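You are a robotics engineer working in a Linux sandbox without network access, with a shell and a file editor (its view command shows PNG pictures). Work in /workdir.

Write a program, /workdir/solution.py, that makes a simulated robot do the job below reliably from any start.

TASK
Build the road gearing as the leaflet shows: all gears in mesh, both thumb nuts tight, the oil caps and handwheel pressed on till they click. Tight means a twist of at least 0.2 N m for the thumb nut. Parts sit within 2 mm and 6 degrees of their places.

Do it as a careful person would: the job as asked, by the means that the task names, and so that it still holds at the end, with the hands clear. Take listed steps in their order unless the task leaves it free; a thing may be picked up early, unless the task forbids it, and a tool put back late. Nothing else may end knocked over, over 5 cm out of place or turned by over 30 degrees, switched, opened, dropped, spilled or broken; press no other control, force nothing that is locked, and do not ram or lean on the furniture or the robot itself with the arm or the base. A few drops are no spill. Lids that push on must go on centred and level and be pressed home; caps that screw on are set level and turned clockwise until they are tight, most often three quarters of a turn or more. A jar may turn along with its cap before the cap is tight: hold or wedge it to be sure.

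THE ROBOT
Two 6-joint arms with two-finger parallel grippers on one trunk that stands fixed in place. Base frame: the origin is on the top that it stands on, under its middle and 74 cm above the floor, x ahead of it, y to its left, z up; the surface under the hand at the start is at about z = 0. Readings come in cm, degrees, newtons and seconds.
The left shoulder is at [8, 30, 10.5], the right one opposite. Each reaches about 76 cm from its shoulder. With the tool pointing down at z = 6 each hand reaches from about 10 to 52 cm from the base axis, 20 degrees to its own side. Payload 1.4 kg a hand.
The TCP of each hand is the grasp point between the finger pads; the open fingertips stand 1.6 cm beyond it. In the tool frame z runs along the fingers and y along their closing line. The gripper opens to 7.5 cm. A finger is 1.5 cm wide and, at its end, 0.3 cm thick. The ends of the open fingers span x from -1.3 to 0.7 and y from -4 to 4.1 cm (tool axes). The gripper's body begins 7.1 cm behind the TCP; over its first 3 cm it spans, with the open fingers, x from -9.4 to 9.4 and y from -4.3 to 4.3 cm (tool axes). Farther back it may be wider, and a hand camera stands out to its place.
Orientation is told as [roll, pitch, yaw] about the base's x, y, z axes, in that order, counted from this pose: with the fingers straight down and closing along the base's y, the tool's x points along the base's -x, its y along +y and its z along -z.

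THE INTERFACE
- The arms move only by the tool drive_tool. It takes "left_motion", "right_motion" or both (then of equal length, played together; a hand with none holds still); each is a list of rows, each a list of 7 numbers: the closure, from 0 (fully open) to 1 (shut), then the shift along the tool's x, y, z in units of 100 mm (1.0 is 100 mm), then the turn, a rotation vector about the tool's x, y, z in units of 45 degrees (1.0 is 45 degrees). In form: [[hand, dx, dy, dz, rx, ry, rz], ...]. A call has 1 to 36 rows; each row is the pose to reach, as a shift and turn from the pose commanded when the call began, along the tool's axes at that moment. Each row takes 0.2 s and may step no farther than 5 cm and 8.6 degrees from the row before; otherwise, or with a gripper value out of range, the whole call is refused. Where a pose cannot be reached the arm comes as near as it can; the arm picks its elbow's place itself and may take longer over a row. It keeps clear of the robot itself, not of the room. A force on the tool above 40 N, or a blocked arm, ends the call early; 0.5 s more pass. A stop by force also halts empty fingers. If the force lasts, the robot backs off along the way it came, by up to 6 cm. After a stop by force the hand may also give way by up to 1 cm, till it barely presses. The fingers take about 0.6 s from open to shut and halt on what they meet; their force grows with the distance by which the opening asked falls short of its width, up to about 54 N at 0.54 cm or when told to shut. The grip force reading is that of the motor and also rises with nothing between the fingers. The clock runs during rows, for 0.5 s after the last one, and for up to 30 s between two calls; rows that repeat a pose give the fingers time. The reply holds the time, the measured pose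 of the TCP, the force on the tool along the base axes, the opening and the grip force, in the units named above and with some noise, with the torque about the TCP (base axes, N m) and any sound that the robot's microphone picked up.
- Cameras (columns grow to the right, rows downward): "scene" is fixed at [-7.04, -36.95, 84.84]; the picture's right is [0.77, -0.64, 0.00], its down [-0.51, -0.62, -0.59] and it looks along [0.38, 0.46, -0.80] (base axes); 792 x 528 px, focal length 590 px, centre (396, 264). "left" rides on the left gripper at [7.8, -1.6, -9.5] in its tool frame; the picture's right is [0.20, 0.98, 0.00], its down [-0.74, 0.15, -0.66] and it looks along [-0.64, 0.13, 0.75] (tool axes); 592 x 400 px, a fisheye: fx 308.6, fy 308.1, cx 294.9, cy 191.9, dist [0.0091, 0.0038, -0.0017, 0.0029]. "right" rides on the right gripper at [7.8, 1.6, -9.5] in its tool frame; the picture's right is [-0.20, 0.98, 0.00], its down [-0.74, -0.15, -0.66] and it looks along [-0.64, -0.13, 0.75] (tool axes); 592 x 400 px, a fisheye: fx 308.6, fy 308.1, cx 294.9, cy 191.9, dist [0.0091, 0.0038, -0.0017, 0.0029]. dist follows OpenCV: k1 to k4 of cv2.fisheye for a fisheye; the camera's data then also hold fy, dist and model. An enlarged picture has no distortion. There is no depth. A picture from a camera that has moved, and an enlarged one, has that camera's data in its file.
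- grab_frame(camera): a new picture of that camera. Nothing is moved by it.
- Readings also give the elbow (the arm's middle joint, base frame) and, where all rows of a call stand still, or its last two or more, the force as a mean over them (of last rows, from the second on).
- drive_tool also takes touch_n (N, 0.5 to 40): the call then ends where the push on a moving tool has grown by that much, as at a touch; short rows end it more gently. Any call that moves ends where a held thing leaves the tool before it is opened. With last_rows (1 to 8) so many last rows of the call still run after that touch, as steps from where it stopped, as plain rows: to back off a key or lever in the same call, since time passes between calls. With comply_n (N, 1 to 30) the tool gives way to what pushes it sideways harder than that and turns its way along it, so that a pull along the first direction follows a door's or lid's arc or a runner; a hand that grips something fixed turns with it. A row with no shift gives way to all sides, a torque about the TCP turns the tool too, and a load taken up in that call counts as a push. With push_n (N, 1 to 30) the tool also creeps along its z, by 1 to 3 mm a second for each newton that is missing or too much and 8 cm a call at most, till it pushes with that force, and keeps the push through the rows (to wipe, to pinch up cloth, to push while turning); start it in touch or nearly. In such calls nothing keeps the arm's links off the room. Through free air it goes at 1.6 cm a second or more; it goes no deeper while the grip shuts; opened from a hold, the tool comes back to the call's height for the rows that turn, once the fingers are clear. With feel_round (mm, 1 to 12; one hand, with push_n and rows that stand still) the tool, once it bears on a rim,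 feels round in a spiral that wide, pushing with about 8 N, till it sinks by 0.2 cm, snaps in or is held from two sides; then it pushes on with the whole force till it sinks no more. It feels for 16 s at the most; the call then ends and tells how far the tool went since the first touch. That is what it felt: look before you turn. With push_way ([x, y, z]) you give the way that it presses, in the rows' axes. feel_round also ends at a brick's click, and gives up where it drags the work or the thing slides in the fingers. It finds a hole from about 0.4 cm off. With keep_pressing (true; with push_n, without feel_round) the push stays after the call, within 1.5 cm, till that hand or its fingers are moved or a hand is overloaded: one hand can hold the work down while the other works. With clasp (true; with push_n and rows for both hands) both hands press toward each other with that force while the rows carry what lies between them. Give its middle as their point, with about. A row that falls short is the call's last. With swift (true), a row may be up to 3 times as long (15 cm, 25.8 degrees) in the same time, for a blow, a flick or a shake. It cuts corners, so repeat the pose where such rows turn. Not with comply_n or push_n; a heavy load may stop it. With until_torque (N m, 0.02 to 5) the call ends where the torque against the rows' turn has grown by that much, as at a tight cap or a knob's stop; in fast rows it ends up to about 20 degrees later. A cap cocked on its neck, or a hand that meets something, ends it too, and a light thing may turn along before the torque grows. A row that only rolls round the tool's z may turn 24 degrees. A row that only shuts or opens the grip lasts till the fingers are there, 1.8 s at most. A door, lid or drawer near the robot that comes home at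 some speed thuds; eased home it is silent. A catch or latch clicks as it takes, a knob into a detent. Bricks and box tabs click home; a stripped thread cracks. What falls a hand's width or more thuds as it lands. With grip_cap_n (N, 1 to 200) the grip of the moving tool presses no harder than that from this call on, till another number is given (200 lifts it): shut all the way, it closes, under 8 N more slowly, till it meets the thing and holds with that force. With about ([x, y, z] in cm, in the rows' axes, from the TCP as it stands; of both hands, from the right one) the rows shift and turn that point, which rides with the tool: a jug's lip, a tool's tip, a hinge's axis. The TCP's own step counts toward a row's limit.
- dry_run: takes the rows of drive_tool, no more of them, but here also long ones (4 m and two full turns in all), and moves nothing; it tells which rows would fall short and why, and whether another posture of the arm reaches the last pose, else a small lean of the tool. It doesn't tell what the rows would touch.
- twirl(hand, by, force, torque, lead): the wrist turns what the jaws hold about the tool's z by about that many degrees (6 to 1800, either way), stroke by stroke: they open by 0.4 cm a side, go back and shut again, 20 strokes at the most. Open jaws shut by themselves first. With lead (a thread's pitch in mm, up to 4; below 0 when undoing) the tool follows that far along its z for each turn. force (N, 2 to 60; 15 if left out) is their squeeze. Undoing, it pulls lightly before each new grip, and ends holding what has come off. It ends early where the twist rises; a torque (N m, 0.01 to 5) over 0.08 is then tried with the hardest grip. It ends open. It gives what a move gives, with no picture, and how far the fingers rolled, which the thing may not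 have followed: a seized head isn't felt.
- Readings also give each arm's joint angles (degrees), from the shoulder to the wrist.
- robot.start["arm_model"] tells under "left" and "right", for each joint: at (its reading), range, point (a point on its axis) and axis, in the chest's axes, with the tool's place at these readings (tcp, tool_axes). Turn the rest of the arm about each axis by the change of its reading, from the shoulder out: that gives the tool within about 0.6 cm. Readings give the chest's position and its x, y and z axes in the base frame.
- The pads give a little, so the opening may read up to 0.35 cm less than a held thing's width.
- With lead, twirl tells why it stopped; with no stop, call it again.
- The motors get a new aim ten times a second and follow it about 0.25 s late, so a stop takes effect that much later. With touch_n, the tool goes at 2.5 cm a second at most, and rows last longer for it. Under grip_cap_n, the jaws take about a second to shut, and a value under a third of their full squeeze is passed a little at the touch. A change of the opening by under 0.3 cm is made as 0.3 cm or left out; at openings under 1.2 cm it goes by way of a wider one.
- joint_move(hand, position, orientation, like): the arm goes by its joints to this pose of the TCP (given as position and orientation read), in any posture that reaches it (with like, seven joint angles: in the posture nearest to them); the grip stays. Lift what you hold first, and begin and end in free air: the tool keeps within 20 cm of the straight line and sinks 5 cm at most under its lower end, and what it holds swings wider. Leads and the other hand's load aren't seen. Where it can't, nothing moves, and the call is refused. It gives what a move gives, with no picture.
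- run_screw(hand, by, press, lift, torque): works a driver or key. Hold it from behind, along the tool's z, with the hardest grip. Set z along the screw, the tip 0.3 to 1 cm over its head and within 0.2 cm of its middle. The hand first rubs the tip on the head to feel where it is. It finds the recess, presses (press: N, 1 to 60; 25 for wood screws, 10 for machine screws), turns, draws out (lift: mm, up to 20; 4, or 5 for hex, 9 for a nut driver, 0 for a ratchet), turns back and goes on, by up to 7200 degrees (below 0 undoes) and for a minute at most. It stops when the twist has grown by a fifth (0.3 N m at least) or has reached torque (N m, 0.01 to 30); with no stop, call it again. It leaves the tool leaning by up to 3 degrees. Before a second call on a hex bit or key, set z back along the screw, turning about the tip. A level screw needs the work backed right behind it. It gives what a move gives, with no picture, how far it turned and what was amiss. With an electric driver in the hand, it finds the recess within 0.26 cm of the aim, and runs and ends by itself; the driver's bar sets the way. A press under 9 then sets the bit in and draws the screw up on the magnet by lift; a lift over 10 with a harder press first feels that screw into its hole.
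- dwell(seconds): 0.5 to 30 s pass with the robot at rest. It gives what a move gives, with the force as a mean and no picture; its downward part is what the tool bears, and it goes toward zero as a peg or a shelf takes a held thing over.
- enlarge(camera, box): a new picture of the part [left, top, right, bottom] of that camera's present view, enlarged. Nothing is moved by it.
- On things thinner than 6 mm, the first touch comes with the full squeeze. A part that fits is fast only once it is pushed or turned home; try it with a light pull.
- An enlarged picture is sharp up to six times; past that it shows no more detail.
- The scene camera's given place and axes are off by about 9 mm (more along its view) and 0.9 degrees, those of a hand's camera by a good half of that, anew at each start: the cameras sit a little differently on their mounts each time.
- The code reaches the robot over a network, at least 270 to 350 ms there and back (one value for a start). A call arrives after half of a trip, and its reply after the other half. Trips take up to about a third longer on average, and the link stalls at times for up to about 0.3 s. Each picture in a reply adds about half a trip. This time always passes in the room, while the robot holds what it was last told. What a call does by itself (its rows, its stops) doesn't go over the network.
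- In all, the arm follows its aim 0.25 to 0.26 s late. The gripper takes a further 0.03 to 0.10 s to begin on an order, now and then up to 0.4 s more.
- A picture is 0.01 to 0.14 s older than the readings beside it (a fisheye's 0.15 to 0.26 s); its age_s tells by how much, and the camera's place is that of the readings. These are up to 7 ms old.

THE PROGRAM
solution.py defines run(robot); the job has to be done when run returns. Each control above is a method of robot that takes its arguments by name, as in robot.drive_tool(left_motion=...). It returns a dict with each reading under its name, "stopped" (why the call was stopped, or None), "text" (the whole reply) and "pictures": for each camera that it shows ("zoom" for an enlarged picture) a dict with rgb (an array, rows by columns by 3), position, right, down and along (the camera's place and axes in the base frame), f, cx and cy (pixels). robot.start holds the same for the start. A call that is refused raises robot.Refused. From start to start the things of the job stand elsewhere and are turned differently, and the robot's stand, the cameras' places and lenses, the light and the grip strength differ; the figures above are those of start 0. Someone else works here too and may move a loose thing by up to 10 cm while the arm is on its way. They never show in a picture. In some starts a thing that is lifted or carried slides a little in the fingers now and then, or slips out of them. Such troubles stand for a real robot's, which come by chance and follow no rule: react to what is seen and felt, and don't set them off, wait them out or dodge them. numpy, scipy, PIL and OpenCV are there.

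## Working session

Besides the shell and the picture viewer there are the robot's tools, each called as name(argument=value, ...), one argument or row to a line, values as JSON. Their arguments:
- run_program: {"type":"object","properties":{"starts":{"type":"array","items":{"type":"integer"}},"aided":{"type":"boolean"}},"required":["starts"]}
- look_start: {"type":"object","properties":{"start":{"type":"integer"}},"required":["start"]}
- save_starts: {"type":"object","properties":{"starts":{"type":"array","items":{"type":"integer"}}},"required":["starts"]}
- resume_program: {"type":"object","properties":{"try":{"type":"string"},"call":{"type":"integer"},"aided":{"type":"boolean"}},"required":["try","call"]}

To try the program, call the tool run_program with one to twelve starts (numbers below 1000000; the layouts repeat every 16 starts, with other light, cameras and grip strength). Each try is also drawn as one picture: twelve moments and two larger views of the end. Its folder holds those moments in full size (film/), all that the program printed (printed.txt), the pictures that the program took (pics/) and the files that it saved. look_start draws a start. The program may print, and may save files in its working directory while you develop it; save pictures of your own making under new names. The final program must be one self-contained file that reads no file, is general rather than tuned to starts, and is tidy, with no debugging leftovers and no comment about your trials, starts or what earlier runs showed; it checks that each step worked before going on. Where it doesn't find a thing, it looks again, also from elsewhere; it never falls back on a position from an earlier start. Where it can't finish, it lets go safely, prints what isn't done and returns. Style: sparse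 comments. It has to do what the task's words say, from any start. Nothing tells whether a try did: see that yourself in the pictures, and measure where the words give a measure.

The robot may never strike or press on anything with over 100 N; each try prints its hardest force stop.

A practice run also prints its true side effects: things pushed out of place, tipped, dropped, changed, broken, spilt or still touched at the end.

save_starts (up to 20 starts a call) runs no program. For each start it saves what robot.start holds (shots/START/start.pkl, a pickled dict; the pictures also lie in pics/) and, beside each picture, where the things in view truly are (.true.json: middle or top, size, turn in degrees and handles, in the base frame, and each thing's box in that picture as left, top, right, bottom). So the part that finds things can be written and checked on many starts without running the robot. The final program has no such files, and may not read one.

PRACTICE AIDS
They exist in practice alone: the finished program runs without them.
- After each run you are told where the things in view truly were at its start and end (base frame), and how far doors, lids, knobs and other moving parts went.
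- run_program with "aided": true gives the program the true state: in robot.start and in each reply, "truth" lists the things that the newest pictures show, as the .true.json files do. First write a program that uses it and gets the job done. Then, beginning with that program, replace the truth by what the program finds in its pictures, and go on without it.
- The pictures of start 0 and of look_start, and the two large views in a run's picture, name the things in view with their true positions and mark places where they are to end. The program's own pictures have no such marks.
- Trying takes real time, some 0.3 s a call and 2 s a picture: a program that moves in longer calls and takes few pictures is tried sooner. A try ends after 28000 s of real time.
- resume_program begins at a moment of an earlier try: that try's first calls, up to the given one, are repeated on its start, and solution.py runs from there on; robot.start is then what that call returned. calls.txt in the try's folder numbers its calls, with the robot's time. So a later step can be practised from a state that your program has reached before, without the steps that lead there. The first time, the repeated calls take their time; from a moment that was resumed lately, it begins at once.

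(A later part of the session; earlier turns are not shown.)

```bash
cd /workdir; cat src/70_job.py; sed -n 680,690p runs/025_start1/log.txt | cut -c1-150
```

```text
# ---------------------------------------------------------------- the job

THREAD_START, THREAD_LEAD, TIGHT = 9.3, 0.125, 0.3
FINGERTIP = np.array([0.03, 0.0, TIP])


def leaflet_seats():
    """The seats in the leaflet's order."""
    return ([Seat(PINION, BUSH_Y[0], 2.06, 3.6)] + [Seat(AXLE, y, 2.0, 3.6) for y in BUSH_Y[1:]]
            + [Seat(SHORT, BUSH_Y[2], 3.6, 8.5), Seat(TALL, BUSH_Y[3], 3.6, 8.5)]
            + [Seat(kind, y, z, 8.5) for kind, y, z in zip((DOUBLE, DOUBLE, FINAL), BUSH_Y[1:], (3.6, 4.6, 5.6))]
            + [Seat(PILLAR, y, 2.6, STUD_TOP) for y in STUD_Y] + [Seat(BRIDGE, 0.0, 7.8, 10.15)]
            + [Seat(NUT, y, THREAD_START, STUD_TOP) for y in STUD_Y]
            + [Seat(WHEEL, BUSH_Y[0], 9.3, 10.2)] + [Seat(CAP, y, 8.73, 9.28) for y in BUSH_Y[1:]])


def about_seat(seat, G, turn, z):
    """Tool poses for the grasp G on a seat's part, turned and at the height z."""
    return pose(spin(EZ, turn), np.multiply.outer(z, EZ) + seat.y * EY) @ G


class Job(Hands):
    """Builds the gearing seat by seat."""

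    def __init__(self, robot):
        super().__init__(robot)
        self.seats, self.tooth = leaflet_seats(), 0.0

    def loose(self, kind):
        return [p for p in self.parts if p.kind is kind and not p.seat]

    def laden(self):
        return next((arm for arm in self.arms if arm.load), None)

    def complete(self, seat):
        troubles = 0
        for _ in range(40):
            try:
                if self.laden():
                    self.put_away(self.laden())
                elif seat.part is None:
                    self.advance(seat)
                elif seat.kind is NUT:
                    self.screw(seat)
                elif seat.kind in (WHEEL, CAP):
                    self.press(seat)
                else:
                    seat.done = True
            except (Trouble, ValueError, self.robot.Refused) as why:
                log('TROUBLE', why, '' if isinstance(why, Trouble) else traceback.format_exc())
                troubles += 3 if seat.kind in self.missing() and 'found' in str(why) else 1
                self.recover(seat)
                if troubles >= 12:
                    raise Trouble(str(why)) from why
            if seat.done:
                for arm in self.arms:
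                    arm.shunned, arm.caution = [], CAUTION
                return
        raise Trouble(f'the {seat.kind.name} could not be brought to its place')

    def advance(self, seat):
        """Makes one move toward filling a seat."""
        kind, parts = seat.kind, self.loose(seat.kind)
        unsure = [p for p in parts if (lies(kind, p.T) or p.tumbled) and not p.sure]
        if not parts and kind not in self.missing():
            self.tell_apart(kind)
        elif not parts:
            self.search(kind)
            if kind in self.missing():
                raise Trouble(f'the {kind.name} is not to be found')
            for part in self.loose(kind):
                if np.allclose(part.T, seat.T):
                    self.confirm(self.active(), seat, part)
        elif unsure:
            self.inspect(unsure[0])
        else:
            plan = self.plan(parts, seat)
            if plan is None:
                self.forget(parts[0])
                raise Trouble(f'there is no way to take the {kind.name}')
            log('MOUNT' if plan.seat else 'RELAY', plan.part.kind.name, seat.y, plan.arm.name, 'cost', plan.cost, 'from', plan.part.centre, 'to', plan.goal[:3, 3], 'slant', np.arccos(-np.array([plan.pick[2, 2], plan.place[2, 2]]).clip(-1, 1)) / DEG, 't', self.robot.t)
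            if not self.fetch(plan):
                return
            if plan.seat:
                self.insert(plan)
            else:
                self.set_down(plan.arm, plan.goal, plan.place)

    def tell_apart(self, kind):
        """Looks which of its too many look-alikes is a part of this kind."""
        doubles = self.loose(RIVAL[kind])
        for double in doubles:
            double.sure = False
            self.inspect(double)
            if self.loose(kind):
                return
        self.forget(doubles[-1])
        self.last_seen[kind] = self.last_seen[RIVAL[kind]]
        raise Trouble(f'the {kind.name} cannot be told from the {RIVAL[kind].name}')

    def insert(self, plan):
        """Puts the load into its seat."""
        arm, part, seat, like = plan.arm, plan.part, plan.seat, plan.place
        kind, up = seat.kind, seat.entry - seat.z
        points = [[0, y, 0] for y in STUD_Y] if kind is BRIDGE else [[0, 0, 0]]
        mate = (12 * (-np.pi / 2 - self.tooth) - np.pi) / 28 + np.pi / 2 if kind in (DOUBLE, FINAL) else None
        if kind is NUT:
            G = inv(seat.T) @ like
            start, end = self.stroke(arm, seat, G, (0.0, up + 1.5))
            like = about_seat(seat, G, start, seat.z)
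        self.go(arm, arm.inverse(shifted(like, (up + 1.5) * EZ)))
        arm.clicked = False
        for attempt in range(10 if slanted(like) else 5):
            self.sight(arm)
            made_out = self.study_hold(arm)
            T = self.aimed(arm, seat.T, like, mate)
            if not made_out or not room(arm, arm.inverse(T)[None], self.solid(), arm.gap)[0] > -0.35:
                raise Trouble(f'the {kind.name} has shifted too far in the fingers')
            if slanted(like) and attempt > 1:
                T = shifted(T, 0.06 * attempt ** 0.5 * ring(2.4 * attempt))
            if self.line_up(arm, shifted(T, (up + 0.35) * EZ), apply(arm.hold, points)):
                if self.start_thread(arm, seat, T, start - end, attempt) if kind is NUT else self.engage(arm, seat, T, attempt):
                    break
            arm.move(shifted(T, max(up + 0.9, (arm.T - T)[2, 3] + 0.5) * EZ), pace=1.0, learn=0)
        else:
            raise Trouble(f'the {kind.name} does not go on')
        self.let_go(arm, seat.T @ pose(spin(EZ, heading((arm.T @ arm.hold)[:3, 0]))), up + 1.5)
        self.confirm(arm, seat, part)
        seat.done = arm.clicked and kind in (WHEEL, CAP)

    def engage(self, arm, seat, T, attempt):
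        """Lowers the load into its seat, wiggling it where it catches. True if it got there."""
        up = seat.entry - seat.z
        within = min(0.67 * up, 0.42)
        if slanted(T):
            off = self.peck(arm, shifted(T, up * EZ))
            if off[2] > -min(0.3 * up, 0.45) or norm(off[:2]) > 0.3 - 0.3 * off[2]:
                return False
            T = shifted(T, off * [1, 1, 0])
        left = self.lower(arm, T, within)
        for radius in (0.25 + 0.05 * attempt, 0.35 + 0.05 * attempt):
            if within < left < up + 0.5:
                self.wiggle(arm, shifted(T, (left - 0.35) * EZ), radius)
                left = self.lower(arm, T, within)
        if left <= within and up < 2:
            # The hand may also have sunk because the part gave way in the fingers.
            self.study_hold(arm)
            off = (arm.T @ arm.hold - seat.T)[:3, 3]
            return norm(off[:2]) < 0.5 and off[2] < within + 0.35
        return left <= within

    def peck(self, arm, T):
        """Pushes the load plumb down at T, where a slanted hand would else slide off. Gives how far from there it ends."""
        arm.sink(shifted(T, -0.2 * EZ), 0.25, learn=0)
        log('  touch', ((arm.T - T) @ arm.hold)[:3, 3], arm.get('contact_force'))
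        arm.lean(arm.read_joints(arm.command), arm.hold[:3, 3], np.minimum(np.arange(1, 9) * 0.45, 2.7))
        log('  peck', ((arm.T - T) @ arm.hold)[:3, 3], arm.get('contact_force'))
        return ((arm.T - T) @ arm.hold)[:3, 3]

    def confirm(self, arm, seat, part):
        """Looks whether a part sits in its seat. One that doesn't counts as loose again."""
        kind, seat.part, part.seat = seat.kind, None, None
        for again in (False, True):
            if again:
                arm = self.stand_over(part.centre, 24 if kind is BRIDGE else 16, shun=[(arm.T @ arm.mount())[:3, 3]])
            self.open_wide(arm)
            self.sight(arm)
            view = self.close_view(arm, kind, part.T, 1.5)
            blocked = self.blocker(view, part)
            fit = locate(view, kind, part.T, [0.2, 0.2, 1.0 if again else 0.6, 0, 0, 0], [0.08, 0.08, 0.5, 0.04, 0.04, 0.003], blocked)
            off, tilt = fit.T[:3, 3] - seat.T[:3, 3], angle_between(fit.T[:3, 2], EZ)
            note('placed', view, kind, fit)
            log('  placed', off, 'tilt', tilt / DEG, fit.score)
            if fit.score > kind.likely and norm(off[:2]) < 0.35 and (-0.9 if kind is NUT else -0.4) < off[2] < 0.35 and tilt * max(kind.extent, 4) < 0.45:
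                break
        else:
            if fit.score <= kind.likely and kind.extent < 2:
                fit = locate(view, kind, part.T, [0.6, 0.6, 0.8, 0.45, 0.45, 0], [0.4, 0.4, 0.6, 0.3, 0.3, 0.003], blocked, effort=5000)
                note('cocked', view, kind, fit)
            part.T, part.sure = fit.T, False
            if fit.score <= kind.likely:
                self.forget(part)
            raise Trouble(f'the {kind.name} is not in its place')
        seat.part, part.seat, part.tumbled = part, seat, False
        part.T = seat.T if kind is BRIDGE else seat.T @ pose(spin(EZ, heading(fit.T[:3, 0])), (kind is NUT) * off[2] * EZ)
        if kind in (PINION, DOUBLE):
            self.tooth = heading(fit.T[:3, 0]) + (tooth_phase(view, fit.T, kind, kind.wheels[1], blocked)[0] if kind is DOUBLE else 0)
        return arm, fit.T

    def stroke(self, arm, seat, G, lifts):
        """The turns between which an arm can go farthest round a nut with the grasp G, clockwise."""
        turns = around(72)
        poses = about_seat(seat, G, turns, np.full(72, seat.z - 0.7 * (seat.part is not None)))
        free = reach_costs(arm, poses, self.solid(seat.part), np.full(72, 3.7), lifts) < np.inf
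        steady = np.abs(np.diff(arm.inverse(poses), axis=0, append=arm.inverse(poses[:1]))).max(1) < 20 * DEG
        runs = [np.cumprod(np.roll(free & np.roll(free, -1) & steady, -k)).sum() for k in range(72)]
        if not max(runs):
            raise Trouble(f'the {arm.name} hand cannot turn the {seat.kind.name}')
        return turns[np.argmax(runs)] + min(max(runs), 48) * turns[1], turns[np.argmax(runs)]

    def start_thread(self, arm, seat, T, by, attempt):
        """Sets the nut on its stud and turns it. True if the thread then holds against a light pull."""
        G = inv(seat.T) @ T
        self.lower(arm, T, 0.0, (5,))
        if attempt:
            self.wiggle(arm, shifted(arm.T, -0.3 * EZ), 0.15 + 0.05 * attempt)
        z = (arm.T @ arm.hold)[2, 3]
        arm.trace(about_seat(seat, G, np.linspace(0, -by, 100), np.full(100, min(z, seat.z + 0.1) - 0.3)), pace=2, learn=0, rest=2)
        before = arm.T
        arm.move(shifted(before, 0.8 * EZ), pace=0.4, learn=0, rest=2)
        risen = (arm.T - before)[2, 3]
        log('  thread', z, (before @ arm.hold)[:3, 3] - seat.T[:3, 3], 'risen', risen, arm.get('contact_force'))
        if risen < 0.3:
            arm.move(before, pace=0.4, learn=0)
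        else:
            arm.trace(about_seat(seat, G, np.linspace(-by, 0, 100), np.full(100, seat.entry + 0.8)), pace=2)
        return risen < 0.3

    def screw(self, seat):
        """Runs a nut down its stud stroke by stroke, and tightens it."""
        part, grasps, options = seat.part, grasps_of(NUT), []
        for arm, k in itertools.product(self.arms, np.flatnonzero((np.abs(grasps.pitch) <= 24) & (grasps.cost == 0))):
            with contextlib.suppress(Trouble):
                start, end = self.stroke(arm, seat, grasps.G[k], (0.0, 0.7, 3.5))
                options.append((start - end - abs(grasps.pitch[k]) * 2 * DEG, arm, grasps.G[k], start, end))
        if not options:
            raise Trouble('no hand can turn the thumb nut')
        _, arm, G, start, end = max(options, key=lambda o: o[0])
        log('SCREW', arm.name, (start - end) / DEG, 'slant', np.arccos(min(-G[2, 2], 1)) / DEG, 't', self.robot.t)
        arm.opening = 3.7
        self.go(arm, arm.inverse(about_seat(seat, G, (start + end) / 2, part.T[2, 3] + 2.8)))
        self.sight(arm)
        z, middle, tight = part.T[2, 3], (start + end) / 2, False

        def swing(to, pace=2, sunk=0.0, **options):
            """Turns the tool about the stud. Gives why it stopped, if it did, and the turn that it has then."""
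            def turn():
                return middle + wrap(heading((arm.T @ inv(G))[:3, 0]) - middle)
            return arm.trace(about_seat(seat, G, np.linspace(turn(), to, 100), np.full(100, z - sunk)), pace, **options), turn()
        arm.move(about_seat(seat, G, middle, z), pace=1.0, touch_n=8)
        for _ in range(int(12 * 2 * np.pi / (start - end))):
            swing(start)
            arm.grip(0, 30)
            if abs(arm.gap - NUT.width(1)) > 0.4:
                break
            stopped, turn = swing(end, sunk=0.15, learn=0, until_torque=0.15, rest=2)
            z = max(z - THREAD_LEAD * (start - turn) / (2 * np.pi), 8.6)
            log('  stroke', (start - turn) / DEG, z, (arm.T @ inv(G))[:3, 3] - [0, seat.y, 0], 'F', arm.get('contact_force'), 'M', arm.get('moment'))
            arm.grip(3.7)
            if stopped:
                swing(middle + 15 * DEG)
                tight = self.tighten(arm, about_seat(seat, G, middle + 15 * DEG, z), seat)
            if tight:
                break
        arm.grip(3.7)
        arm.lift(3.0)
        part.T = pose(p=[0, seat.y, z])
        self.confirm(arm, seat, part)
        seat.done = tight and part.T[2, 3] < 8.85

    def tighten(self, arm, T, seat):
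        """Twists a nut with the hardest grip from the tool pose T on. True if it takes the torque of a tight one."""
        def swing(a, b, **options):
            arm.trace(turned(T, seat.y * EY, EZ, -np.linspace(a, b, 30) * DEG), 0.3, learn=0, **options)
        arm.grip(0, 200)
        peak = 0.0
        for turn in range(4, 36, 4):
            swing(turn - 4, turn, rest=3)
            peak = max(peak, arm.get('moment')[2])
            log('  tighten', arm.get('moment'), arm.get('finger_force'))
            if peak > TIGHT + 0.07:
                break
        swing(turn, turn - 2)
        arm.grip(3.7)
        return peak > TIGHT

    def press(self, seat):
        """Pushes a part home with the fingertips, harder and harder till it clicks."""
        part, options = seat.part, []
        A = grid(around(24), np.arange(-12, 13, 6) * DEG, np.array([-8, 0, 8]) * DEG)
        R = spin(EZ, A[:, 0]) @ spin(EY, A[:, 1]) @ spin(EX, A[:, 2]) @ DOWN
        poses = pose(R, apply(seat.T, seat.kind.height * EZ) - R @ FINGERTIP)
        for arm in self.arms:
            cost = reach_costs(arm, poses, self.solid(part), np.full(len(R), 0.5), (0.0, 2.5))
            for k in np.flatnonzero(cost < np.inf):
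                q = arm.inverse(poses[k])
                strain = arm.strain(q, FINGERTIP, -30 * EZ)
                if arm.slack(q + strain) > 3 * DEG:
                    options.append((cost[k] + (norm(strain) + norm(A[k, 1:]) ** 2 / (8 * DEG)) / (8 * DEG), arm, poses[k]))
        if not options:
            raise Trouble(f'no hand can press on the {seat.kind.name}')
        cost, arm, T = min(options, key=lambda o: o[0])
        log('PRESS', seat.kind.name, arm.name, cost, 't', self.robot.t)
        arm.opening = 3.0
        self.go(arm, arm.inverse(shifted(T, 2.5 * EZ)))
        self.sight(arm)
        arm.grip(0.5, 60)
        arm.approach(shifted(T, 0.5 * EZ), FINGERTIP, 0.08)
        arm.sink(shifted(T, -0.2 * EZ), 0.3, learn=0, rest=2)
        q, arm.clicked = arm.read_joints(arm.command), False
        for force in range(4, 37, 4):
            stopped = arm.lean(q, FINGERTIP, [force - 3, force - 2, force - 1, force, force, force])
            off = apply(arm.T, FINGERTIP) - apply(T, FINGERTIP)
            log('  lean', force, off, arm.get('contact_force'), arm.clicked)
            if stopped or arm.clicked or norm(off[:2]) > 0.5:
                break
        if not stopped:
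            arm.lean(q, FINGERTIP, np.linspace(force, 0, 8))
        arm.move(shifted(T, 2.5 * EZ), learn=0)
        seat.presses += force == 36
        self.confirm(arm, seat, part)
        seat.done = arm.clicked or seat.presses == 2

    def recover(self, seat):
        """Gets the hands free and clear after a step that went wrong."""
        for arm in self.arms:
            with contextlib.suppress(Trouble, ValueError, self.robot.Refused):
                part, arm.load = arm.load, None
                if part:
                    arm.grip(0)
                    part.T = arm.T @ arm.hold
                if part and arm.gap > arm.held_gap - 0.5:
                    arm.load = part
                elif arm.opening == 0:
                    arm.grip(arm.gap + 1.2)
                self.rise(arm)
                if arm.load:
                    continue
                if part and part.kind is seat.kind and norm(part.T[:2, 3] - seat.T[:2, 3]) < 1:
                    part.T = seat.T
                    self.confirm(arm, seat, part)
                elif part:
                    self.forget(part)

    def build(self):
        try:
            if self.cells is None:
                self.survey()
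            for seat in self.seats:
                if not seat.done:
                    self.complete(seat)
        except (Trouble, ValueError, self.robot.Refused) as why:
            log('FAILED', traceback.format_exc())
            print(f'Stopped, as {why}. Not done:', ', '.join(seat.kind.name for seat in self.seats if not seat.done))
        for arm in self.arms * 3:
            with contextlib.suppress(Trouble, ValueError, self.robot.Refused):
                if arm.load:
                    self.put_away(arm)
                self.park(arm)


def run(robot):
    Job(robot).build()
  File "solution.py", line 407, in refine
    c = contour(view.T @ M)
  File "solution.py", line 698, in contour
    keep = ~kind.contains(rays[:, :34]).any(1)
            ~~~~~~~~~~~~~^^^^^^^^^^^^^^
  File "solution.py", line 625, in contains
    return (self.solid.distance(X, 0.1) < -0.04) & (off > 0.66)
            ~~~~~~~~~~~~~~~~~~~^^^^^^^^
  File "solution.py", line 210, in distance
    for k in np.flatnonzero((low < P.max(1)).all(1) & (high > P.min(1)).all(1)):
                                   ~~~~~^^^
```

```bash
cd /workdir; sed -n 1,400p src/60_hands.py
```

```text
# ---------------------------------------------------------------- moving about and looking

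class Lookout(Bench):
    """Moves the arms clear of all things, and looks with their cameras."""

    def other(self, arm):
        return self.arms[arm is self.arms[0]]

    def stance(self, arm, swing=48, bends=(-12, 78, 62)):
        return np.array([np.sign(arm.root[1, 3]) * swing, *bends, 0, 0]) * DEG

    def park(self, arm):
        if np.abs(arm.q - self.stance(arm)).max() > 3 * DEG:
            self.go(arm, self.stance(arm), make_way=False)

    def go(self, arm, q, margin=1.3, make_way=True):
        other = self.other(arm)
        if make_way:
            self.park(other)
        stops = find_route(arm, q, self.solid() + arm_solid(other).widened(1.2), margin)
        arm.shunned.append(q)
        if stops is None:
            raise Trouble(f'there is no clear way for the {arm.name} arm')
        arm.travel(stops, 3.0 if arm.load else 4.0)
        arm.shunned.pop()

    @contextlib.contextmanager
    def arms_aside(self, rank=0):
        """Swings the parked arms to where they hide least from the scene camera, or to a stance of that rank."""
        view = View(self.robot.start['pictures']['scene'])
        uv = view.project(grid(np.arange(2, 58, 2), np.arange(-46, 48, 2), [1]))
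        for arm in self.arms:
            stances = [self.stance(arm, swing, bends) for bends in ((-12, 78, 62), (12, 52, 65)) for swing in (48, 22, 70, 90, 115)]
            hidden = [view.sample(uv, view.cover(arm_solid(arm, q).at(inv(arm.station))))[view.inside(uv)].mean() for q in stances]
            arm.travel([stances[np.argsort(hidden + 0.003 * np.arange(len(stances)))[rank]]])
        try:
            yield
        finally:
            for arm in self.arms:
                arm.travel([self.stance(arm)])

    def survey(self):
        """Gets to know the bench and the arms."""
        for arm in self.arms:
            arm.travel([arm.inverse(tool_pose(arm.T[:3, 3] + [-8, 0, 3], 0, -5 * DEG)), self.stance(arm)])
        for rank in (0, 2, 4, 6, 8, 1, 3):
            with self.arms_aside(rank):
                if self.find_station():
                    self.find_leaflet()
                    self.explore(self.scene_view(), self.scene_view)
                    break
        else:
            raise Trouble('the bed is not to be seen')
        self.set_fence(PINION.height)
        for arm in self.arms:
            self.calibrate(arm)
        self.mind_each_other()
        for _ in range(3):
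            if self.block is None:
                self.search(AXLE)
        self.look_round()
        self.set_fence(PINION.height)
        for target in itertools.takewhile(lambda _: self.missing(), self.blind_spots()):
            self.explore_at(target)
        self.set_fence()

    def mind_each_other(self):
        for arm, other in (self.arms, self.arms[::-1]):
            arm.beside = arm_solid(other, self.stance(other)).widened(1.5)

    def set_fence(self, height=0.0):
        """Keeps the arms over the area that the job's own things take up, and above that height."""
        station = self.arms[0].station
        P = apply(inv(station), [np.zeros(3), *(p.centre for p in self.parts)])
        far, left, right = max(P[:, 0].max() + 10, 66), max(P[:, 1].max() + 10, 55), min(P[:, 1].min() - 10, -55)
        walls = [slab([far + 20, 0, 40], [20, 150, 40]), slab([40, left + 20, 11], [60, 20, 11]), slab([40, right - 20, 11], [60, 20, 11])]
        self.fence = Solid(walls + ([slab([40, 0, 0], [40, 60, height])] if height else [])).at(station)

    def calibrate(self, arm):
        """Looks at the bed from several postures to learn where the hand truly is."""
        s = scatter(4000)
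        poses = tool_pose(s[:, :3] * [10.5, 22, 3.2] + [-2.5, 0, 16.7], s[:, 3] * np.pi, s[:, 4] * 35 * DEG)
        uv = arm.first.pixels(apply(inv(poses @ arm.mount()), grid([-4, 4], [-14, 0, 14], [PLATE[2]])))
        Q = arm.inverse(poses[(arm.first.inside(uv, 15) & (uv[..., 1] < 0.58 * arm.first.h)).sum(1) >= 5])
        Q = Q[arm.slack(Q) > 3 * DEG]
        Q = Q[(room(arm, Q, self.solid(), FULL_GAP) > 2.5) & (self_room(arm, Q, FULL_GAP) > 3)]
        tried, views = [], []
        while len(arm.sightings) < 7 and len(tried) < min(14, len(Q)):
            novelty = np.min([norm(Q - q) for q in tried], 0) if tried else -norm(Q - np.median(Q, 0))
            tried.append(Q[novelty.argmax()])
            with contextlib.suppress(Trouble):
                self.go(arm, tried[-1], 3.0)
                views.append(arm.picture())
                arm.localise(views[-1])
                note('calibrate', views[-1])
        if len(arm.sightings) < 3:
            raise Trouble(f'the {arm.name} hand could not make out the bed')
        arm.sight_fingers(views)
        arm.calibrate()
        log('calibrated', arm.name, len(tried), arm.mount_seen is not None, arm.error[:6] / DEG, arm.error[6:9], arm.error[12:])

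    def stand_over(self, target, distance, shun=()):
        """Brings a hand's camera to look down on the target; with shun, aslant and from elsewhere than these places."""
        A = grid(around(24), np.arange(-45, 46, 15) * DEG, np.arange(-30, 31, 15) * DEG, [1, 1.35])
        R, options = spin(EZ, A[:, 0]) @ spin(EY, A[:, 1]) @ spin(EX, A[:, 2]) @ DOWN, []
        for arm in self.arms:
            poses = pose(R, target) @ pose(p=-apply(arm.mount(), distance * A[:, 3:] * unit([0, -0.3, 1])))
            eye, Q = apply(poses, arm.mount()[:3, 3]), arm.inverse(poses)
            cost = reach_costs(arm, poses, self.solid().widened(1.0), np.full(len(R), FULL_GAP), (0.0, -1.0)) + 2 * A[:, 3]
            cost += 8 * (1 - unit(eye - target)[:, 2]) + 0.4 * np.abs(Q - arm.q).max(1) + 0.5 * (arm is not self.active())
            for place in shun:
                cost += 5 * (norm(eye - place) < 0.5 * distance) + 4 * (unit(eye - target)[:, 2] > 0.96) / len(shun)
            options += [(cost[k], arm, Q[k]) for k in np.argsort(cost)[:4] if cost[k] < np.inf]
        for _, arm, q in sorted(options, key=lambda o: o[0]):
            with contextlib.suppress(Trouble):
                arm.opening = FULL_GAP
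                self.go(arm, q)
                return arm
        raise Trouble('no hand can look there')

    def active(self):
        return max(self.arms, key=lambda arm: np.abs(arm.q - self.stance(arm)).max())

    def explore_at(self, target):
        """Explores the table round the target with a hand's camera."""
        def masked(view):
            if view is not None:
                limbs = Solid(arm_solid(arm).slabs[:2])
                view.hidden = view.cover(limbs + arm_solid(self.other(arm)) + sum(map(stand_solid, self.arms), Solid([])), 4)
                return arm.shade(view)
        with contextlib.suppress(Trouble):
            arm = self.stand_over(target, 25)
            view = masked(arm.picture())
            note('explore', view)
            self.explore(view, lambda X, margin: masked(arm.zoom(X.mean(0), norm(X - X.mean(0)).max() + margin)))

    def blind_spots(self, near=None):
        """One by one, places where the table has still not been seen bare."""
        P = self.cells
        weight = self.in_range(P) * np.exp(-(norm(P) / 35) ** 2 if near is None else -norm(P - near) / 12)
        for _ in range(14):
            known = self.furniture + self.things() + sum(map(stand_solid, self.arms), Solid([]))
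            unseen = swell(~self.bare & (known.distance(P + 0.2 * EZ, 1.0) > 0.3), -2) * weight
            hope = cv2.GaussianBlur(np.float32(np.sqrt(cv2.GaussianBlur(unseen, (0, 0), 6))), (0, 0), 8) * (unseen > 0)
            if hope.max() <= 0:
                return
            target = P.reshape(-1, 3)[hope.argmax()]
            weight = weight * np.where(norm(P - target) < 6, 0.02, 1)
            log('sweep', target, [kind.name for kind in self.missing()])
            yield target

    def look_round(self):
        """Explores the whole table anew with the scene camera."""
        for arm in self.arms:
            self.park(arm)
        self.bare = None
        with self.arms_aside():
            self.explore(self.scene_view(), self.scene_view)

    def search(self, kind):
        """Looks for a kind of part that is not where it was thought to be, first round that place."""
        near, budget = self.last_seen.get(kind), 9
        for target in itertools.chain([] if near is None else [near], [None], self.blind_spots(near)):
            known, self.charted = list(self.parts), None
            if target is None:
                self.look_round()
            else:
                self.explore_at(target)
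            fresh = [p for p in self.parts if p not in known]
            for spot in itertools.islice(self.suspects(kind, fresh, near), min(budget, 5 if target is None else 3)):
                budget -= 1
                if self.examine(kind, spot, [p for p in fresh if norm(p.centre - spot) < 4]):
                    return
            if kind not in self.missing():
                return

    def suspects(self, kind, fresh, near):
        """One by one, the places not yet examined where a lost part may lie, after the last exploring found these fresh parts."""
        if kind is BRIDGE or self.block is None or self.charted is None:
            return
        middle = 0 * EZ if near is None else near
        blobs = self.charted.blobs(kind.colours + ['bright'] * (kind is not WHEEL))
        spots = [self.landing(self.charted.view.T[:3, 3], (X.min(0) + X.max(0)) / 2) for X in blobs]
        spots += [p.centre for p in fresh if p.kind is not kind and set(p.kind.colours) & set(kind.colours)]
        spots += [self.landing(P + 30 * EZ, P) for P in [middle, *grid([0], [-10, 0, 10], [0])][:1 if self.charted.view.arm else 4]]
        for spot in [p.centre for p in fresh if p.kind is kind] + sorted(spots, key=lambda P: norm((P - middle)[:2])):
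            if all(norm(spot - P) > 3.5 for P in self.combed.setdefault(kind, [])):
                self.combed[kind].append(spot)
                yield spot

    def examine(self, kind, target, guesses):
        """Looks for a part round the target from three sides. If it is there, however it lies, it replaces the guesses."""
        views = []
        for _ in range(3):
            with contextlib.suppress(Trouble):
                arm = self.stand_over(target, 16 + kind.extent, [view.T[:3, 3] for view in views])
                self.sight(arm)
                views += [arm.shade(view) for view in [arm.zoom(target, kind.extent + 5)] if view]
        known, self.parts = self.parts, [p for p in self.parts if p not in guesses]
        hunt = Hunt(self, views, kind, target, 5, self.homes.get(kind, ()))
        found = hunt.findings([p.T for p in guesses if p.kind is kind]) if views else []
        merit, T = found[0] if found else (0, np.eye(4))
        [note('hunt', view, kind, Fit(T, None, 0, 0, merit)) for view in views]
        if merit < 0.66 or self.was_refuted(kind, T) and merit < 0.95:
            log('EXAMINE', kind.name, target, 'nothing', merit)
            self.parts = known
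            return False
        T, level = hunt.settled(T)
        log('EXAMINE', kind.name, target, 'found', merit, apply(T, kind.middle), 'tilt', np.arccos(T[2, 2].clip(-1, 1)) / DEG, level)
        self.parts += [p for p in guesses if p.kind is not kind and kind.solid.at(T).distance(p.centre) > 0.7]
        self.parts.append(Part(kind, T, sure=True, tumbled=not level))
        self.combed[kind] = []
        return True

    def sight(self, arm):
        """Corrects the arm's pose by the bed, and by the bridge too once that is mounted."""
        view = arm.shade(arm.picture())
        bridge, hand = next((p for p in self.parts if p.kind is BRIDGE and p.seat), None), view.hidden
        if bridge:
            view.hidden = hand | view.cover(self.things(), 2)
        doubt = arm.localise(view) + np.diag([0.04] * 3 + [0.002] * 3) ** 2
        if bridge:
            view.hidden = hand
            fit = refine(view, bridge.T, view.T, doubt, outline_of(BRIDGE, view, self.blocker(view, bridge)), [4, 3, 2, 1.5], noise=0.7)
            log('  bridge', fit.count, fit.support)
            if fit.count > 30 and fit.support > 0.4:
                arm.seen_at(view, bridge.T @ inv(fit.T) @ view.T)
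        log('  sight', arm.fix[:3, 3], rotvec(arm.fix[:3, :3]) / DEG)
        note('sight', view)

    def close_view(self, arm, kind, T, margin):
        view = arm.picture() if kind is BRIDGE else arm.zoom(apply(T, kind.middle), kind.extent + margin)
        if view is None:
            raise Trouble(f'the {kind.name} is out of view')
        return view

    def recheck(self, arm, part, unsure=False):
        """Measures a loose part from close by; one that isn't there is forgotten."""
        view = self.close_view(arm, part.kind, part.T, 2.5)
        kinds = [part.kind] + [RIVAL[k] for k in [part.kind] if k in RIVAL and not part.sure]
        blocked = self.blocker(view, part)
        if part.tumbled:
            fits = [locate(view, part.kind, part.T, [0.8, 0.8, 0, 0, 0, 0], [0.6, 0.6, 0.15, 0.07, 0.07, 0.07], blocked)]
        else:
            fits = [self.fit_loose(view, kind, part.T, (1.0, 0.35), blocked, unsure) for kind in kinds]
        best = int(np.argmax([fit.score - 0.03 * k for k, fit in enumerate(fits)]))
        kind, T = kinds[best], fits[best].T
        note('look', view, kind, fits[best])
        log('  look', [fit.score for fit in fits], apply(T, kind.middle) - part.centre)
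        if fits[best].score < (0.3 if self.was_refuted(kind, T) else kind.likely):
            self.refuted.append(Part(part.kind, part.T))
            self.forget(part)
            raise Trouble(f'the {kind.name} is not where it was')
        if not is_long(kind, T) and not part.tumbled:
            # The part rests at a known height, so it is the hand that is too high or low.
            slip = (part.T - T)[2, 3] * EZ
            T = shifted(T, slip)
            arm.seen_at(view, shifted(view.T, slip))
        part.kind, part.T, part.sure = kind, T, True
        return view

    def forget(self, part):
        self.parts.remove(part)
        self.last_seen[part.kind] = part.centre * [1, 1, 0]

    def inspect(self, part):
        """Looks at a loose part from above, where it shows how it lies."""
        if part.tumbled:
            if not self.examine(part.kind, part.centre, [part]):
                self.forget(part)
            return
        arm = self.stand_over(part.centre, 24 if part.kind is BRIDGE else 16)
        view = self.recheck(arm, part, True)
        if part.kind.extent > 3:
            part.T = touch_down(part.kind, part.T, view.T[:3, 3] - part.centre, self.ground(part))


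# ---------------------------------------------------------------- taking and putting

@dataclass
class Way:
    """How an arm can hold a part at pose T: for each grasp a cost and the tool's pose."""
    arm: Arm
    T: np.ndarray
    cost: np.ndarray
    poses: np.ndarray
    spare: float


@dataclass
class Plan:
    """One grasp that takes a part from the pose start to goal, which is a seat's or a spare place on the table."""
    arm: Arm
    part: Part
    start: np.ndarray
    goal: np.ndarray
    width: float
    pick: np.ndarray
    place: np.ndarray
    cost: float
    hold: np.ndarray
    opening: float
    seat: Seat = None


def slanted(T):
    return T[2, 2] > -np.cos(32 * DEG)


def hover_lift(kind, T, poses, least):
    return np.maximum(apply(T, kind.skin)[:, 2].max() + 1.4 - apply(poses, TIP * EZ)[..., 2], least)


def equivalents(kind, T):
    """The same pose with the upper end on top (either, if it lies) and x in the plumb plane through the axis."""
    if kind is BRIDGE:
        return [T]
    ends = [T, T @ pose(spin(EX, np.pi), kind.height * EZ)][:1 + kind.two_ended]
    if not lies(kind, T):
        return [max(ends, key=lambda S: S[2, 2])]
    across = [unit(np.cross(EZ, S[:3, 2])) for S in ends]
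    return [pose(np.stack([np.cross(y, S[:3, 2]), y, S[:3, 2]], 1), S[:3, 3]) for S, y in zip(ends, across)]


def carried_over(kind, before, after, T):
    """A tool pose moved along with a part."""
    if kind is BRIDGE:
        return after @ inv(before) @ T
    a, b = before[:3, 2], after[:3, 2]
    return pose(aligning(a, b * np.sign(a @ b)), apply(after, kind.middle)) @ pose(p=-apply(before, kind.middle)) @ T


def way_to_hold(arm, kind, T, solid, least_lift, spare, wanted=True):
    grasps = grasps_of(kind)
    poses = T @ (np.eye(4)[None] if kind is BRIDGE else SPINS)[None] @ grasps.G[:, None]
    usable = (np.abs(poses[..., 2, 1]) < (0.55 if kind is BRIDGE else 0.16)) & (poses[..., 2, 2] < 0.1) & np.reshape(wanted, (-1, 1))
    P, costs = poses[usable], np.full(usable.shape, np.inf)
    lift = hover_lift(kind, T, P, least_lift)
    gaps = np.broadcast_to(np.minimum(grasps.width[:, None] + spare, FULL_GAP), usable.shape)[usable]
    slant = np.minimum((np.arccos(-P[:, 2, 2].clip(-1, 1)) / (35 * DEG)) ** 2, 2.5)
    costs[usable] = reach_costs(arm, P, solid, gaps, (0.0, lift, lift / 2)) + slant + 4 * np.abs(P[:, 2, 1]) * (kind is not BRIDGE)
    return Way(arm, T, costs.min(1), poses[np.arange(len(poses)), costs.argmin(1)], spare)


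def odd_grasps(kind, T, spare):
    """Tool poses strewn widely over a part at T. With each: how the shut fingers hold it, the width, the opening and a cost."""
    s, level = scatter(12000), abs(T[2, 2]) < 0.15
    grips = [max(kind.drums)[1] + 0.2] if upside_down(kind, T) and not kind.wheels else kind.grips
    point = apply(T, np.resize(grips, len(s))[:, None] * EZ)
    widths = np.resize([kind.width(z) for z in grips], len(s))
    yaw, askew, endwise = s[:, 0] * np.pi, 0 * widths, (s[:, 5] > 0.5) & level & (kind.height < FULL_GAP - 0.9)
    if lies(kind, T):
        askew = s[:, 6] * 32 * DEG * (kind is CAP) * ~endwise
        yaw = heading(T[:3, 2]) + np.pi * (s[:, 0] > 0) + askew + np.pi / 2 * endwise
        point[endwise], widths[endwise] = apply(T, kind.middle), kind.height
    roll, pitch = s[:, 1] * np.where(lies(kind, T) & ~endwise, 20, 7 if kind.extent < 2 else 3) * DEG, (50 * s[:, 2] - 8) * DEG
    R = spin(EZ, yaw) @ spin(EX, roll) @ spin(EY, pitch) @ DOWN
    poses = pose(R, point) @ pose(p=-PAD - np.stack([0.3 * s[:, 3] * ~(endwise & (kind is CAP)), 0 * yaw, 0.2 + 0.2 * s[:, 4]], 1))
    holds = inv(poses) @ pose(spin(EZ, askew), point) @ pose(p=-point) @ T
    openings = np.minimum(np.round((widths + spare + 1.1 * np.abs(askew)) * 5) / 5, FULL_GAP)
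    costs = (pitch / (35 * DEG)) ** 2 + 4 * np.abs(roll) + 2 * np.abs(askew) + endwise + np.abs(s[:, 3]) * 0.5 + 0.7 * s[:, 4]
    costs += 12 * np.abs(holds[:, 1, 2]) * ~endwise
    if upside_down(kind, T):
        costs += 25 * np.arccos(-holds[:, 2, 2].clip(-1, 1)) + 20 * np.abs(roll)
    for opening in np.unique(openings):
        some, hand = np.flatnonzero(openings == opening), balls(opening)
        costs[some[(kind.solid.at(T).distance(apply(poses[some], hand[:, :3]), 4.0) - hand[:, 3]).min(1) < 0.03]] = np.inf
    return (a[costs < np.inf] for a in (poses, holds, widths, openings, costs))


def next_postures(kind, T):
    """Sets of postures in which to lay down a part that is at T. A squat one is let go aslant, to fall the rest of a quarter turn."""
    if not lies(kind, T):
        return postures(kind)[:1]
    return postures(kind)[kind is CAP:2] + [tipped(kind, 20)] * (kind in (SHORT, TALL, NUT, WHEEL))


def cheapest(plans):
    return min(filter(None, plans), key=lambda plan: plan.cost, default=None)


def best_plan(part, takes, puts):
    """The cheapest grasp that one of the takes shares with a put of the same arm, or None."""
    grasps, plans = grasps_of(part.kind), []
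    for take, put in itertools.product(takes, puts):
        cost = take.cost + put.cost + grasps.cost
        k = cost.argmin()
        if take.arm is put.arm and cost[k] < np.inf:
            plans.append(Plan(take.arm, part, take.T, put.T, grasps.width[k], take.poses[k], put.poses[k], cost[k],
                              inv(grasps.G[k]), grasps.width[k] + take.spare + 0.1))
    return cheapest(plans)


class Hands(Lookout):
    """Takes parts, carries them and puts them down."""

    def takes(self, part, solid):
        for spare in (1.1, 0.6):
            ways = [way_to_hold(arm, part.kind, T, solid, self.way_out(part), spare)
                    for arm in self.arms for T in equivalents(part.kind, part.T)]
```

```bash
cd /workdir; sed -n 400,700p src/60_hands.py
```

```text
                    for arm in self.arms for T in equivalents(part.kind, part.T)]
            ways = [way for way in ways if way.cost.min() < np.inf]
            if ways:
                break
        return ways

    def way_out(self, part):
        """How far a part must be lifted to come free."""
        on_pin = part.kind not in (AXLE, PINION) and BED.distance(part.centre * [1, 1, 0] + 3 * EZ) < 0.3
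        return max(3.0, 11.2 - part.T[2, 3]) if on_pin else 3.0

    def spare_places(self, part, sets):
        """Poses for a part on the bare table in these sets of postures, the roomy ones near the bed first."""
        kind, step = part.kind, 12
        known = self.furniture + self.things(part) + sum(map(stand_solid, self.arms), self.fence)
        P = self.cells[::step, ::step][swell(self.bare, -4 * min(kind.extent + 0.5, 4))[::step, ::step]]
        turns = yaws(45, 360) if kind is BRIDGE else np.concatenate([poses[::max(len(poses) // 9, 1)] for poses in sets])
        poses = (pose(p=P)[:, None] @ turns).reshape(-1, 4, 4)
        space = known.distance(apply(poses, kind.skin[::3]), 5.0).min(1)
        cost = norm(poses[:, :2, 3]) / 6 - space + 2 * scatter(len(poses))[:, part.moves % 7]
        poses = list(poses[space > 2.0][np.argsort(cost[space > 2.0])])
        if kind is BRIDGE and self.rest is not None and norm(part.centre - self.rest[:3, 3] - 1.6 * EZ) > 0.6:
            rests = self.rest @ yaws(180, 360) @ pose(p=1.2 * EZ)
            poses = [T for T in rests if self.things(part).distance(apply(T, kind.skin)).min() > 0.5] + poses
        return poses

    def relay(self, part, takes, onward):
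        """The best plan to put a part down elsewhere; onward tells what it costs to go on from there."""
        kind, solid, found = part.kind, self.solid(part), []
        for T in self.spare_places(part, next_postures(kind, part.T))[:500]:
            rest = onward(T if kind is BRIDGE else on_level(kind, T))
            if rest < np.inf:
                plan = best_plan(part, takes, [way_to_hold(w.arm, kind, T, solid, 3.0, 0.8, w.cost < np.inf) for w in takes])
                if plan:
                    plan.cost = 0.5 * plan.cost + rest + 3
                    found.append(plan)
            if len(found) == 6:
                break
        return cheapest(found)

    def resting_place(self, arm, part, hold, gap, onward=lambda T: 0):
        """A spare place for a part that is held so, and the tool's pose there."""
        kind, gap, solid, found = part.kind, min(gap + 0.8, FULL_GAP), self.solid(part), []
        hand, spins = balls(gap), np.eye(4)[None] if kind is BRIDGE else yaws(5, 360)

        def options():
            for goal in self.spare_places(part, postures(kind)[:2])[:1500]:
                poses = goal @ spins @ inv(hold)
                poses = poses[(np.abs(poses[:, 2, 1]) < 0.4) & (poses[:, 2, 2] < 0.1)]
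                poses = poses[(apply(poses, hand[:, :3])[..., 2] > hand[:, 3]).all(1)]
                if len(poses):
                    yield goal, poses
        for goal, poses in itertools.islice(options(), 150):
            cost = reach_costs(arm, poses, solid, np.full(len(poses), gap), (0.0, 3.5)) + 2 * poses[:, 2, 2]
            if cost.min() < np.inf:
                found.append((0.5 * cost.min() + min(onward(goal), 30) + 2 * (lies(kind, goal) != (kind is CAP)), goal, poses[cost.argmin()]))
            if sum(f[0] < 20 for f in found) == 6:
                break
        return min(found, key=lambda f: f[0])[1:] if found else self.righting_place(arm, part, hold, gap)

    def righting_place(self, arm, part, hold, gap):
        """Where to let a part that is held so touch the table as near to upright as can be, and the tool's pose there."""
        kind = part.kind
        A = grid(around(12), np.arange(-66, 67, 3) * DEG, [0, 1, 2, 3])
        poses = pose(spin(EZ, A[:, 0]) @ spin(EY, A[:, 1]) @ DOWN) @ pose(p=-apply(hold, kind.middle))
        poses = shifted(poses, (A[:, 2:] - apply(poses @ hold, kind.skin)[..., 2].min(1, keepdims=True)) * EZ)
        tilt, options = np.arccos((poses @ hold)[:, 2, 2].clip(-1, 1)), []
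        falls_back = np.maximum(tilt - (102 if kind.extent < 2 else 84) * DEG, 0)
        for place in self.spare_places(part, postures(kind)[:1])[:25]:
            there = shifted(poses, place[:3, 3] * [1, 1, 0])
            cost = 0.2 * reach_costs(arm, there, self.solid(part), np.full(len(A), gap), (0.0, 3.5)) + (tilt + 3 * falls_back) / (10 * DEG) + A[:, 2]
            options.append((cost.min(), there[cost.argmin()]))
        cost, T = min(options, key=lambda o: o[0], default=(np.inf, None))
        return (T @ hold, T) if cost < np.inf else (None, None)

    def rescue(self, part, give, onward=lambda T: 0, without=None):
        """A plan that takes a part from an awkward place by any grasp at all, give nearer to other things than usual."""
        kind, plans = part.kind, []
        T = equivalents(kind, part.T)[0]
        poses, holds, widths, openings, costs = odd_grasps(kind, T, 0.7 - give)
        lift, solid = hover_lift(kind, T, poses, self.way_out(part) - 1), self.solid(part, without).widened(-give)
        for arm in self.arms:
            cost = costs + 2 * reach_costs(arm, poses, solid, openings, (0.0, lift, lift / 2), give)
            for k in (k for k in np.argsort(cost)[:3] if cost[k] < np.inf):
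                goal, place = self.resting_place(arm, part, holds[k], widths[k], onward)
                if goal is not None:
                    plans.append(Plan(arm, part, T, goal, widths[k], poses[k], place, cost[k], holds[k], openings[k]))
                    break
        return cheapest(plans)

    def unblock(self, part, give):
        """A plan that moves away a loose neighbour which keeps the fingers from a part, or None."""
        def gap_to(other, T=None):
            return other.kind.solid.at(other.T if T is None else T).distance(part.centre, 12.0)
        for other in sorted((p for p in self.parts if p is not part and not p.seat and gap_to(p) < 7), key=gap_to):
            if self.takes(part, self.solid(part, other)) or part.kind is not BRIDGE and self.rescue(part, give, without=other):
                def onward(T):
                    return 0 if gap_to(other, T) > 8 else np.inf
                plan = self.relay(other, self.takes(other, self.solid(other)), onward)
                if plan:
                    return plan
        return None

    def plan(self, parts, seat):
        """The next move that brings one of the parts toward the seat, or None."""
        kind, takes, puts = seat.kind, {}, {}
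        wanted = np.abs(grasps_of(kind).pitch) <= 30 if kind is NUT else grasps_of(kind).pitch > -50
        for part in parts:
            solid = self.solid(part)
            takes[part] = self.takes(part, solid)
            puts[part] = [way_to_hold(arm, kind, seat.T, solid, seat.entry - seat.z + 1.5, 0.8, wanted) for arm in self.arms]

        def onward(part, T):
            plan = best_plan(part, [way_to_hold(w.arm, kind, T, self.solid(part), 3.0, 1.1, w.cost < np.inf) for w in puts[part]], puts[part])
            return plan.cost if plan else np.inf
        best = cheapest(best_plan(part, takes[part], puts[part]) for part in parts)
        if best:
            best.seat = seat if np.allclose(best.goal, seat.T) else None
            if best.cost < 8 or best.part.moves >= 2:
                return best
        for part in sorted(filter(takes.get, parts), key=lambda p: p.moves):
            best = cheapest((best, self.relay(part, takes[part], functools.partial(onward, part))))
            if best:
                return best
        for give, part in itertools.product((0.0, 0.15, 0.3), parts):
            best = kind is not BRIDGE and self.rescue(part, give, functools.partial(onward, part)) or self.unblock(part, give)
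            if best:
                log('RESCUE', give, best.part.kind.name, 'opening', best.opening, 'width', best.width)
                return best
        return None

    def fetch(self, plan):
        """Takes the part as planned. False if a closer look calls for a new plan."""
        arm, part, kind = plan.arm, plan.part, plan.part.kind
        lift = hover_lift(kind, part.T, plan.pick, self.way_out(part) - 1) * EZ
        while arm.slack(arm.inverse(shifted(plan.pick, lift + 0.5 * EZ))) > 3 * DEG and lift[2] < self.way_out(part):
            lift = lift + 0.5 * EZ
        arm.opening = min(plan.opening, FULL_GAP)
        self.go(arm, arm.inverse(shifted(plan.pick, lift)))
        known = part.sure
        self.recheck(arm, part)
        pick = carried_over(kind, plan.start, part.T, plan.pick)
        if part.kind is not kind or not known and norm(pick[:3, 3] - plan.pick[:3, 3]) > 0.7:
            return False
        arm.approach(shifted(pick, lift - 0.7 * EZ), PAD, 0.12, 2)
        for touch in (9, 13):
            stopped = arm.sink(pick, 1.0, touch_n=touch)
            if norm(arm.T[:3, 3] - pick[:3, 3]) < 0.18:
                break
        log('  descent', arm.T[:3, 3] - pick[:3, 3], 'F', arm.get('contact_force'))
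        if stopped == UNREACHED and norm(arm.T[:3, 3] - pick[:3, 3]) > 0.3:
            arm.shunned.append(arm.inverse(pick))
            raise Trouble(f'the {kind.name} is out of reach')
        if norm(arm.T[:3, 3] - pick[:3, 3]) < 0.5:
            arm.grip(0, 200 if kind is BRIDGE else 30)
        log('  gap', arm.gap, 'of', plan.width, 'force', arm.get('finger_force'), arm.get('contact_force'))
        if abs(arm.gap - plan.width + 0.1) > 0.38:
            arm.grip(plan.opening)
            arm.lift(lift[2])
            self.forget(part)
            raise Trouble(f'the fingers missed the {kind.name}')
        # The closing fingers centre the part between them.
        arm.load, arm.held_gap, arm.hold = part, arm.gap, inv(arm.T) @ pick @ plan.hold
        arm.hold[1, 3] -= (inv(arm.T) @ pick)[1, 3]
        if kind.wheels:
            arm.hold = arm.hold @ pose(spin(EZ, heading((inv(arm.T @ arm.hold) @ part.T)[:3, 0])))
        part.moves, self.homes[kind] = part.moves + 1, [part.T] + [seat.T for seat in [plan.seat] if seat]
        arm.lift(lift[2])
        return True

    def study_hold(self, arm):
        """Measures how the load sits in the fingers, in which it may have slid or swung. False if it can't be made out."""
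        part, kind = arm.load, arm.load.kind
        view = self.close_view(arm, kind, arm.T @ arm.hold, 1.8)
        tool, blocked = view.T @ inv(arm.mount()), self.blocker(view, part)
        held, across = tool @ arm.hold, tool[:3, 1]

        def fit_from(T, swing=0.08):
            return locate(view, kind, T, [0.4, 0.1, 0.4, 0.02, swing, 0.02], [0.15, 0.06, 0.12, 0.012, 0.6 * swing, 0.012], blocked, tool[:3, :3])
        best, down = fit_from(held), unit(across[2] * across - EZ)
        slid = [shifted(held, d * down) for d in (0.7, 1.4, 2.1, -0.7)]
        swung = [turned(S, apply(tool, PAD), across, a * DEG) for S in (held, slid[0]) for a in (-13, 13, -27, 27, -42, 42)]
        for starts, swing, good in ((slid, 0.08, 0.56), (swung, 0.14, 0.46)):
            if best.score < good:
                fits = [fit_from(T, swing) for T in starts]
                fits = [fit for fit in fits if fit.score > best.score + 0.04 and kind.solid.at(fit.T).distance(apply(tool, TIP * EZ)) < 0.3]
                best = max([best, *fits], key=lambda fit: fit.score)
        note('hold', view, kind, best)
        log('  hold', best.score, 'foot', (inv(tool) @ best.T)[:3, 3] - arm.hold[:3, 3], 'turn', rotvec((inv(tool) @ best.T @ inv(arm.hold))[:3, :3]) / DEG)
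        if best.score > 0.3:
            arm.hold = inv(tool) @ best.T
        return best.score > 0.3

    def aimed(self, arm, T, like, mate=None):
        """The tool pose near like that holds the load at T; mate is the heading wanted for one of its teeth."""
        kind, held = arm.load.kind, like @ arm.hold
        if kind is BRIDGE:
            return T @ inv(arm.hold)
        R = aligning(held[:3, 2], T[:3, 2]) @ held[:3, :3]
        if mate is not None:
            R = spin(EZ, wrap(mate - heading(R[:, 0]), 2 * np.pi / kind.wheels[0][0])) @ R
        return pose(R, T[:3, 3]) @ inv(arm.hold)

    def line_up(self, arm, T, points):
        """Brings points of the tool to their places at T by sight, since the joints' play doesn't show in their readings."""
        for _ in range(4):
            arm.approach(T, points)
            self.sight(arm)
            off = apply(arm.T, points) - apply(T, points)
            log('  at', off)
            if norm(off[:, :2]).max() < (0.07 if slanted(T) else 0.1) or off[:, 2].max() > 0.45:
                break
        return off[:, 2].max() < 0.45

    def lower(self, arm, T, within, touches=(7, 10, 12)):
        """Lowers the load till the tool is at T or it bears on something. Gives the height that is left."""
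        for k, touch in enumerate(touches):
            arm.sink(shifted(T, -(0.25 + 0.3 * k) * EZ), 0.35, touch_n=touch, learn=0, rest=2)
            left = ((arm.T - T) @ arm.hold)[2, 3]
            log('  lower', ((arm.T - T) @ arm.hold)[:3, 3], 'F', arm.get('contact_force'), 'M', arm.get('moment'))
            if left < within:
                break
        return left

    def wiggle(self, arm, T, radius):
        """Rubs the load round in a spiral, turning it to and fro, while the tool aims at T."""
        a, foot = np.linspace(0, 1, 60), (T @ arm.hold)[:3, 3]
        size = radius * np.sin(np.pi * a) ** 0.5
        poses = turned(T, foot, EZ, size * np.sin(6 * np.pi * a) / max(arm.load.kind.extent, 3))
        arm.trace(np.concatenate([[arm.T], shifted(poses, size[:, None] * ring(4 * np.pi * a))]), pace=0.25, learn=0)

    def rise(self, arm):
        """Lifts the hand and its load straight up till they are clear."""
        poses = shifted(arm.T, np.arange(0, 10, 0.5)[:, None] * EZ)
        Q = arm.inverse(poses @ inv(arm.fix))
        Q = Q[np.cumprod(arm.slack(Q) > DEG) > 0]
        best = np.minimum(room(arm, Q, self.solid(), arm.gap, True), 1.0).argmax() if len(Q) else 0
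        if best:
            arm.lift(0.5 * best)

    def open_wide(self, arm):
        solid = self.solid()
        arm.grip(next((gap for gap in (FULL_GAP, 6.0, 4.5) if room(arm, arm.q[None], solid, gap)[0] > 0.3), arm.opening))

    def let_go(self, arm, T, lift=3.0):
        """Opens the fingers from the load, which is taken to stay at T, and lifts them clear."""
        part, arm.load = arm.load, None
        part.T = T
        arm.command = arm.command @ twist(0.6 * untwist(inv(arm.command) @ arm.reading()))
        arm.drive([arm.command] * 2)
        arm.grip(arm.gap + 1.0)
        arm.lift(hover_lift(part.kind, T, arm.T, lift))

    def set_down(self, arm, goal, like):
        part = arm.load
        self.go(arm, arm.inverse(shifted(like, hover_lift(part.kind, goal, like, 3.0) * EZ)))
        self.study_hold(arm)
        T = self.aimed(arm, goal, like)
        arm.approach(shifted(T, 0.9 * EZ), PAD, 0.2, 2)
        self.lower(arm, T, 0.05, (5, 7))
        part.sure, part.tumbled = False, may_topple(part.kind, goal)
        self.let_go(arm, shifted(goal, ((arm.T - T) @ arm.hold)[:3, 3] * [1, 1, 0]))

    def put_away(self, arm):
        """Frees a hand of its load on some spare place."""
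        goal, place = self.resting_place(arm, arm.load, arm.hold, arm.gap)
        if goal is None:
            raise Trouble(f'there is no place for the {arm.load.kind.name}')
        self.set_down(arm, goal, place)
```

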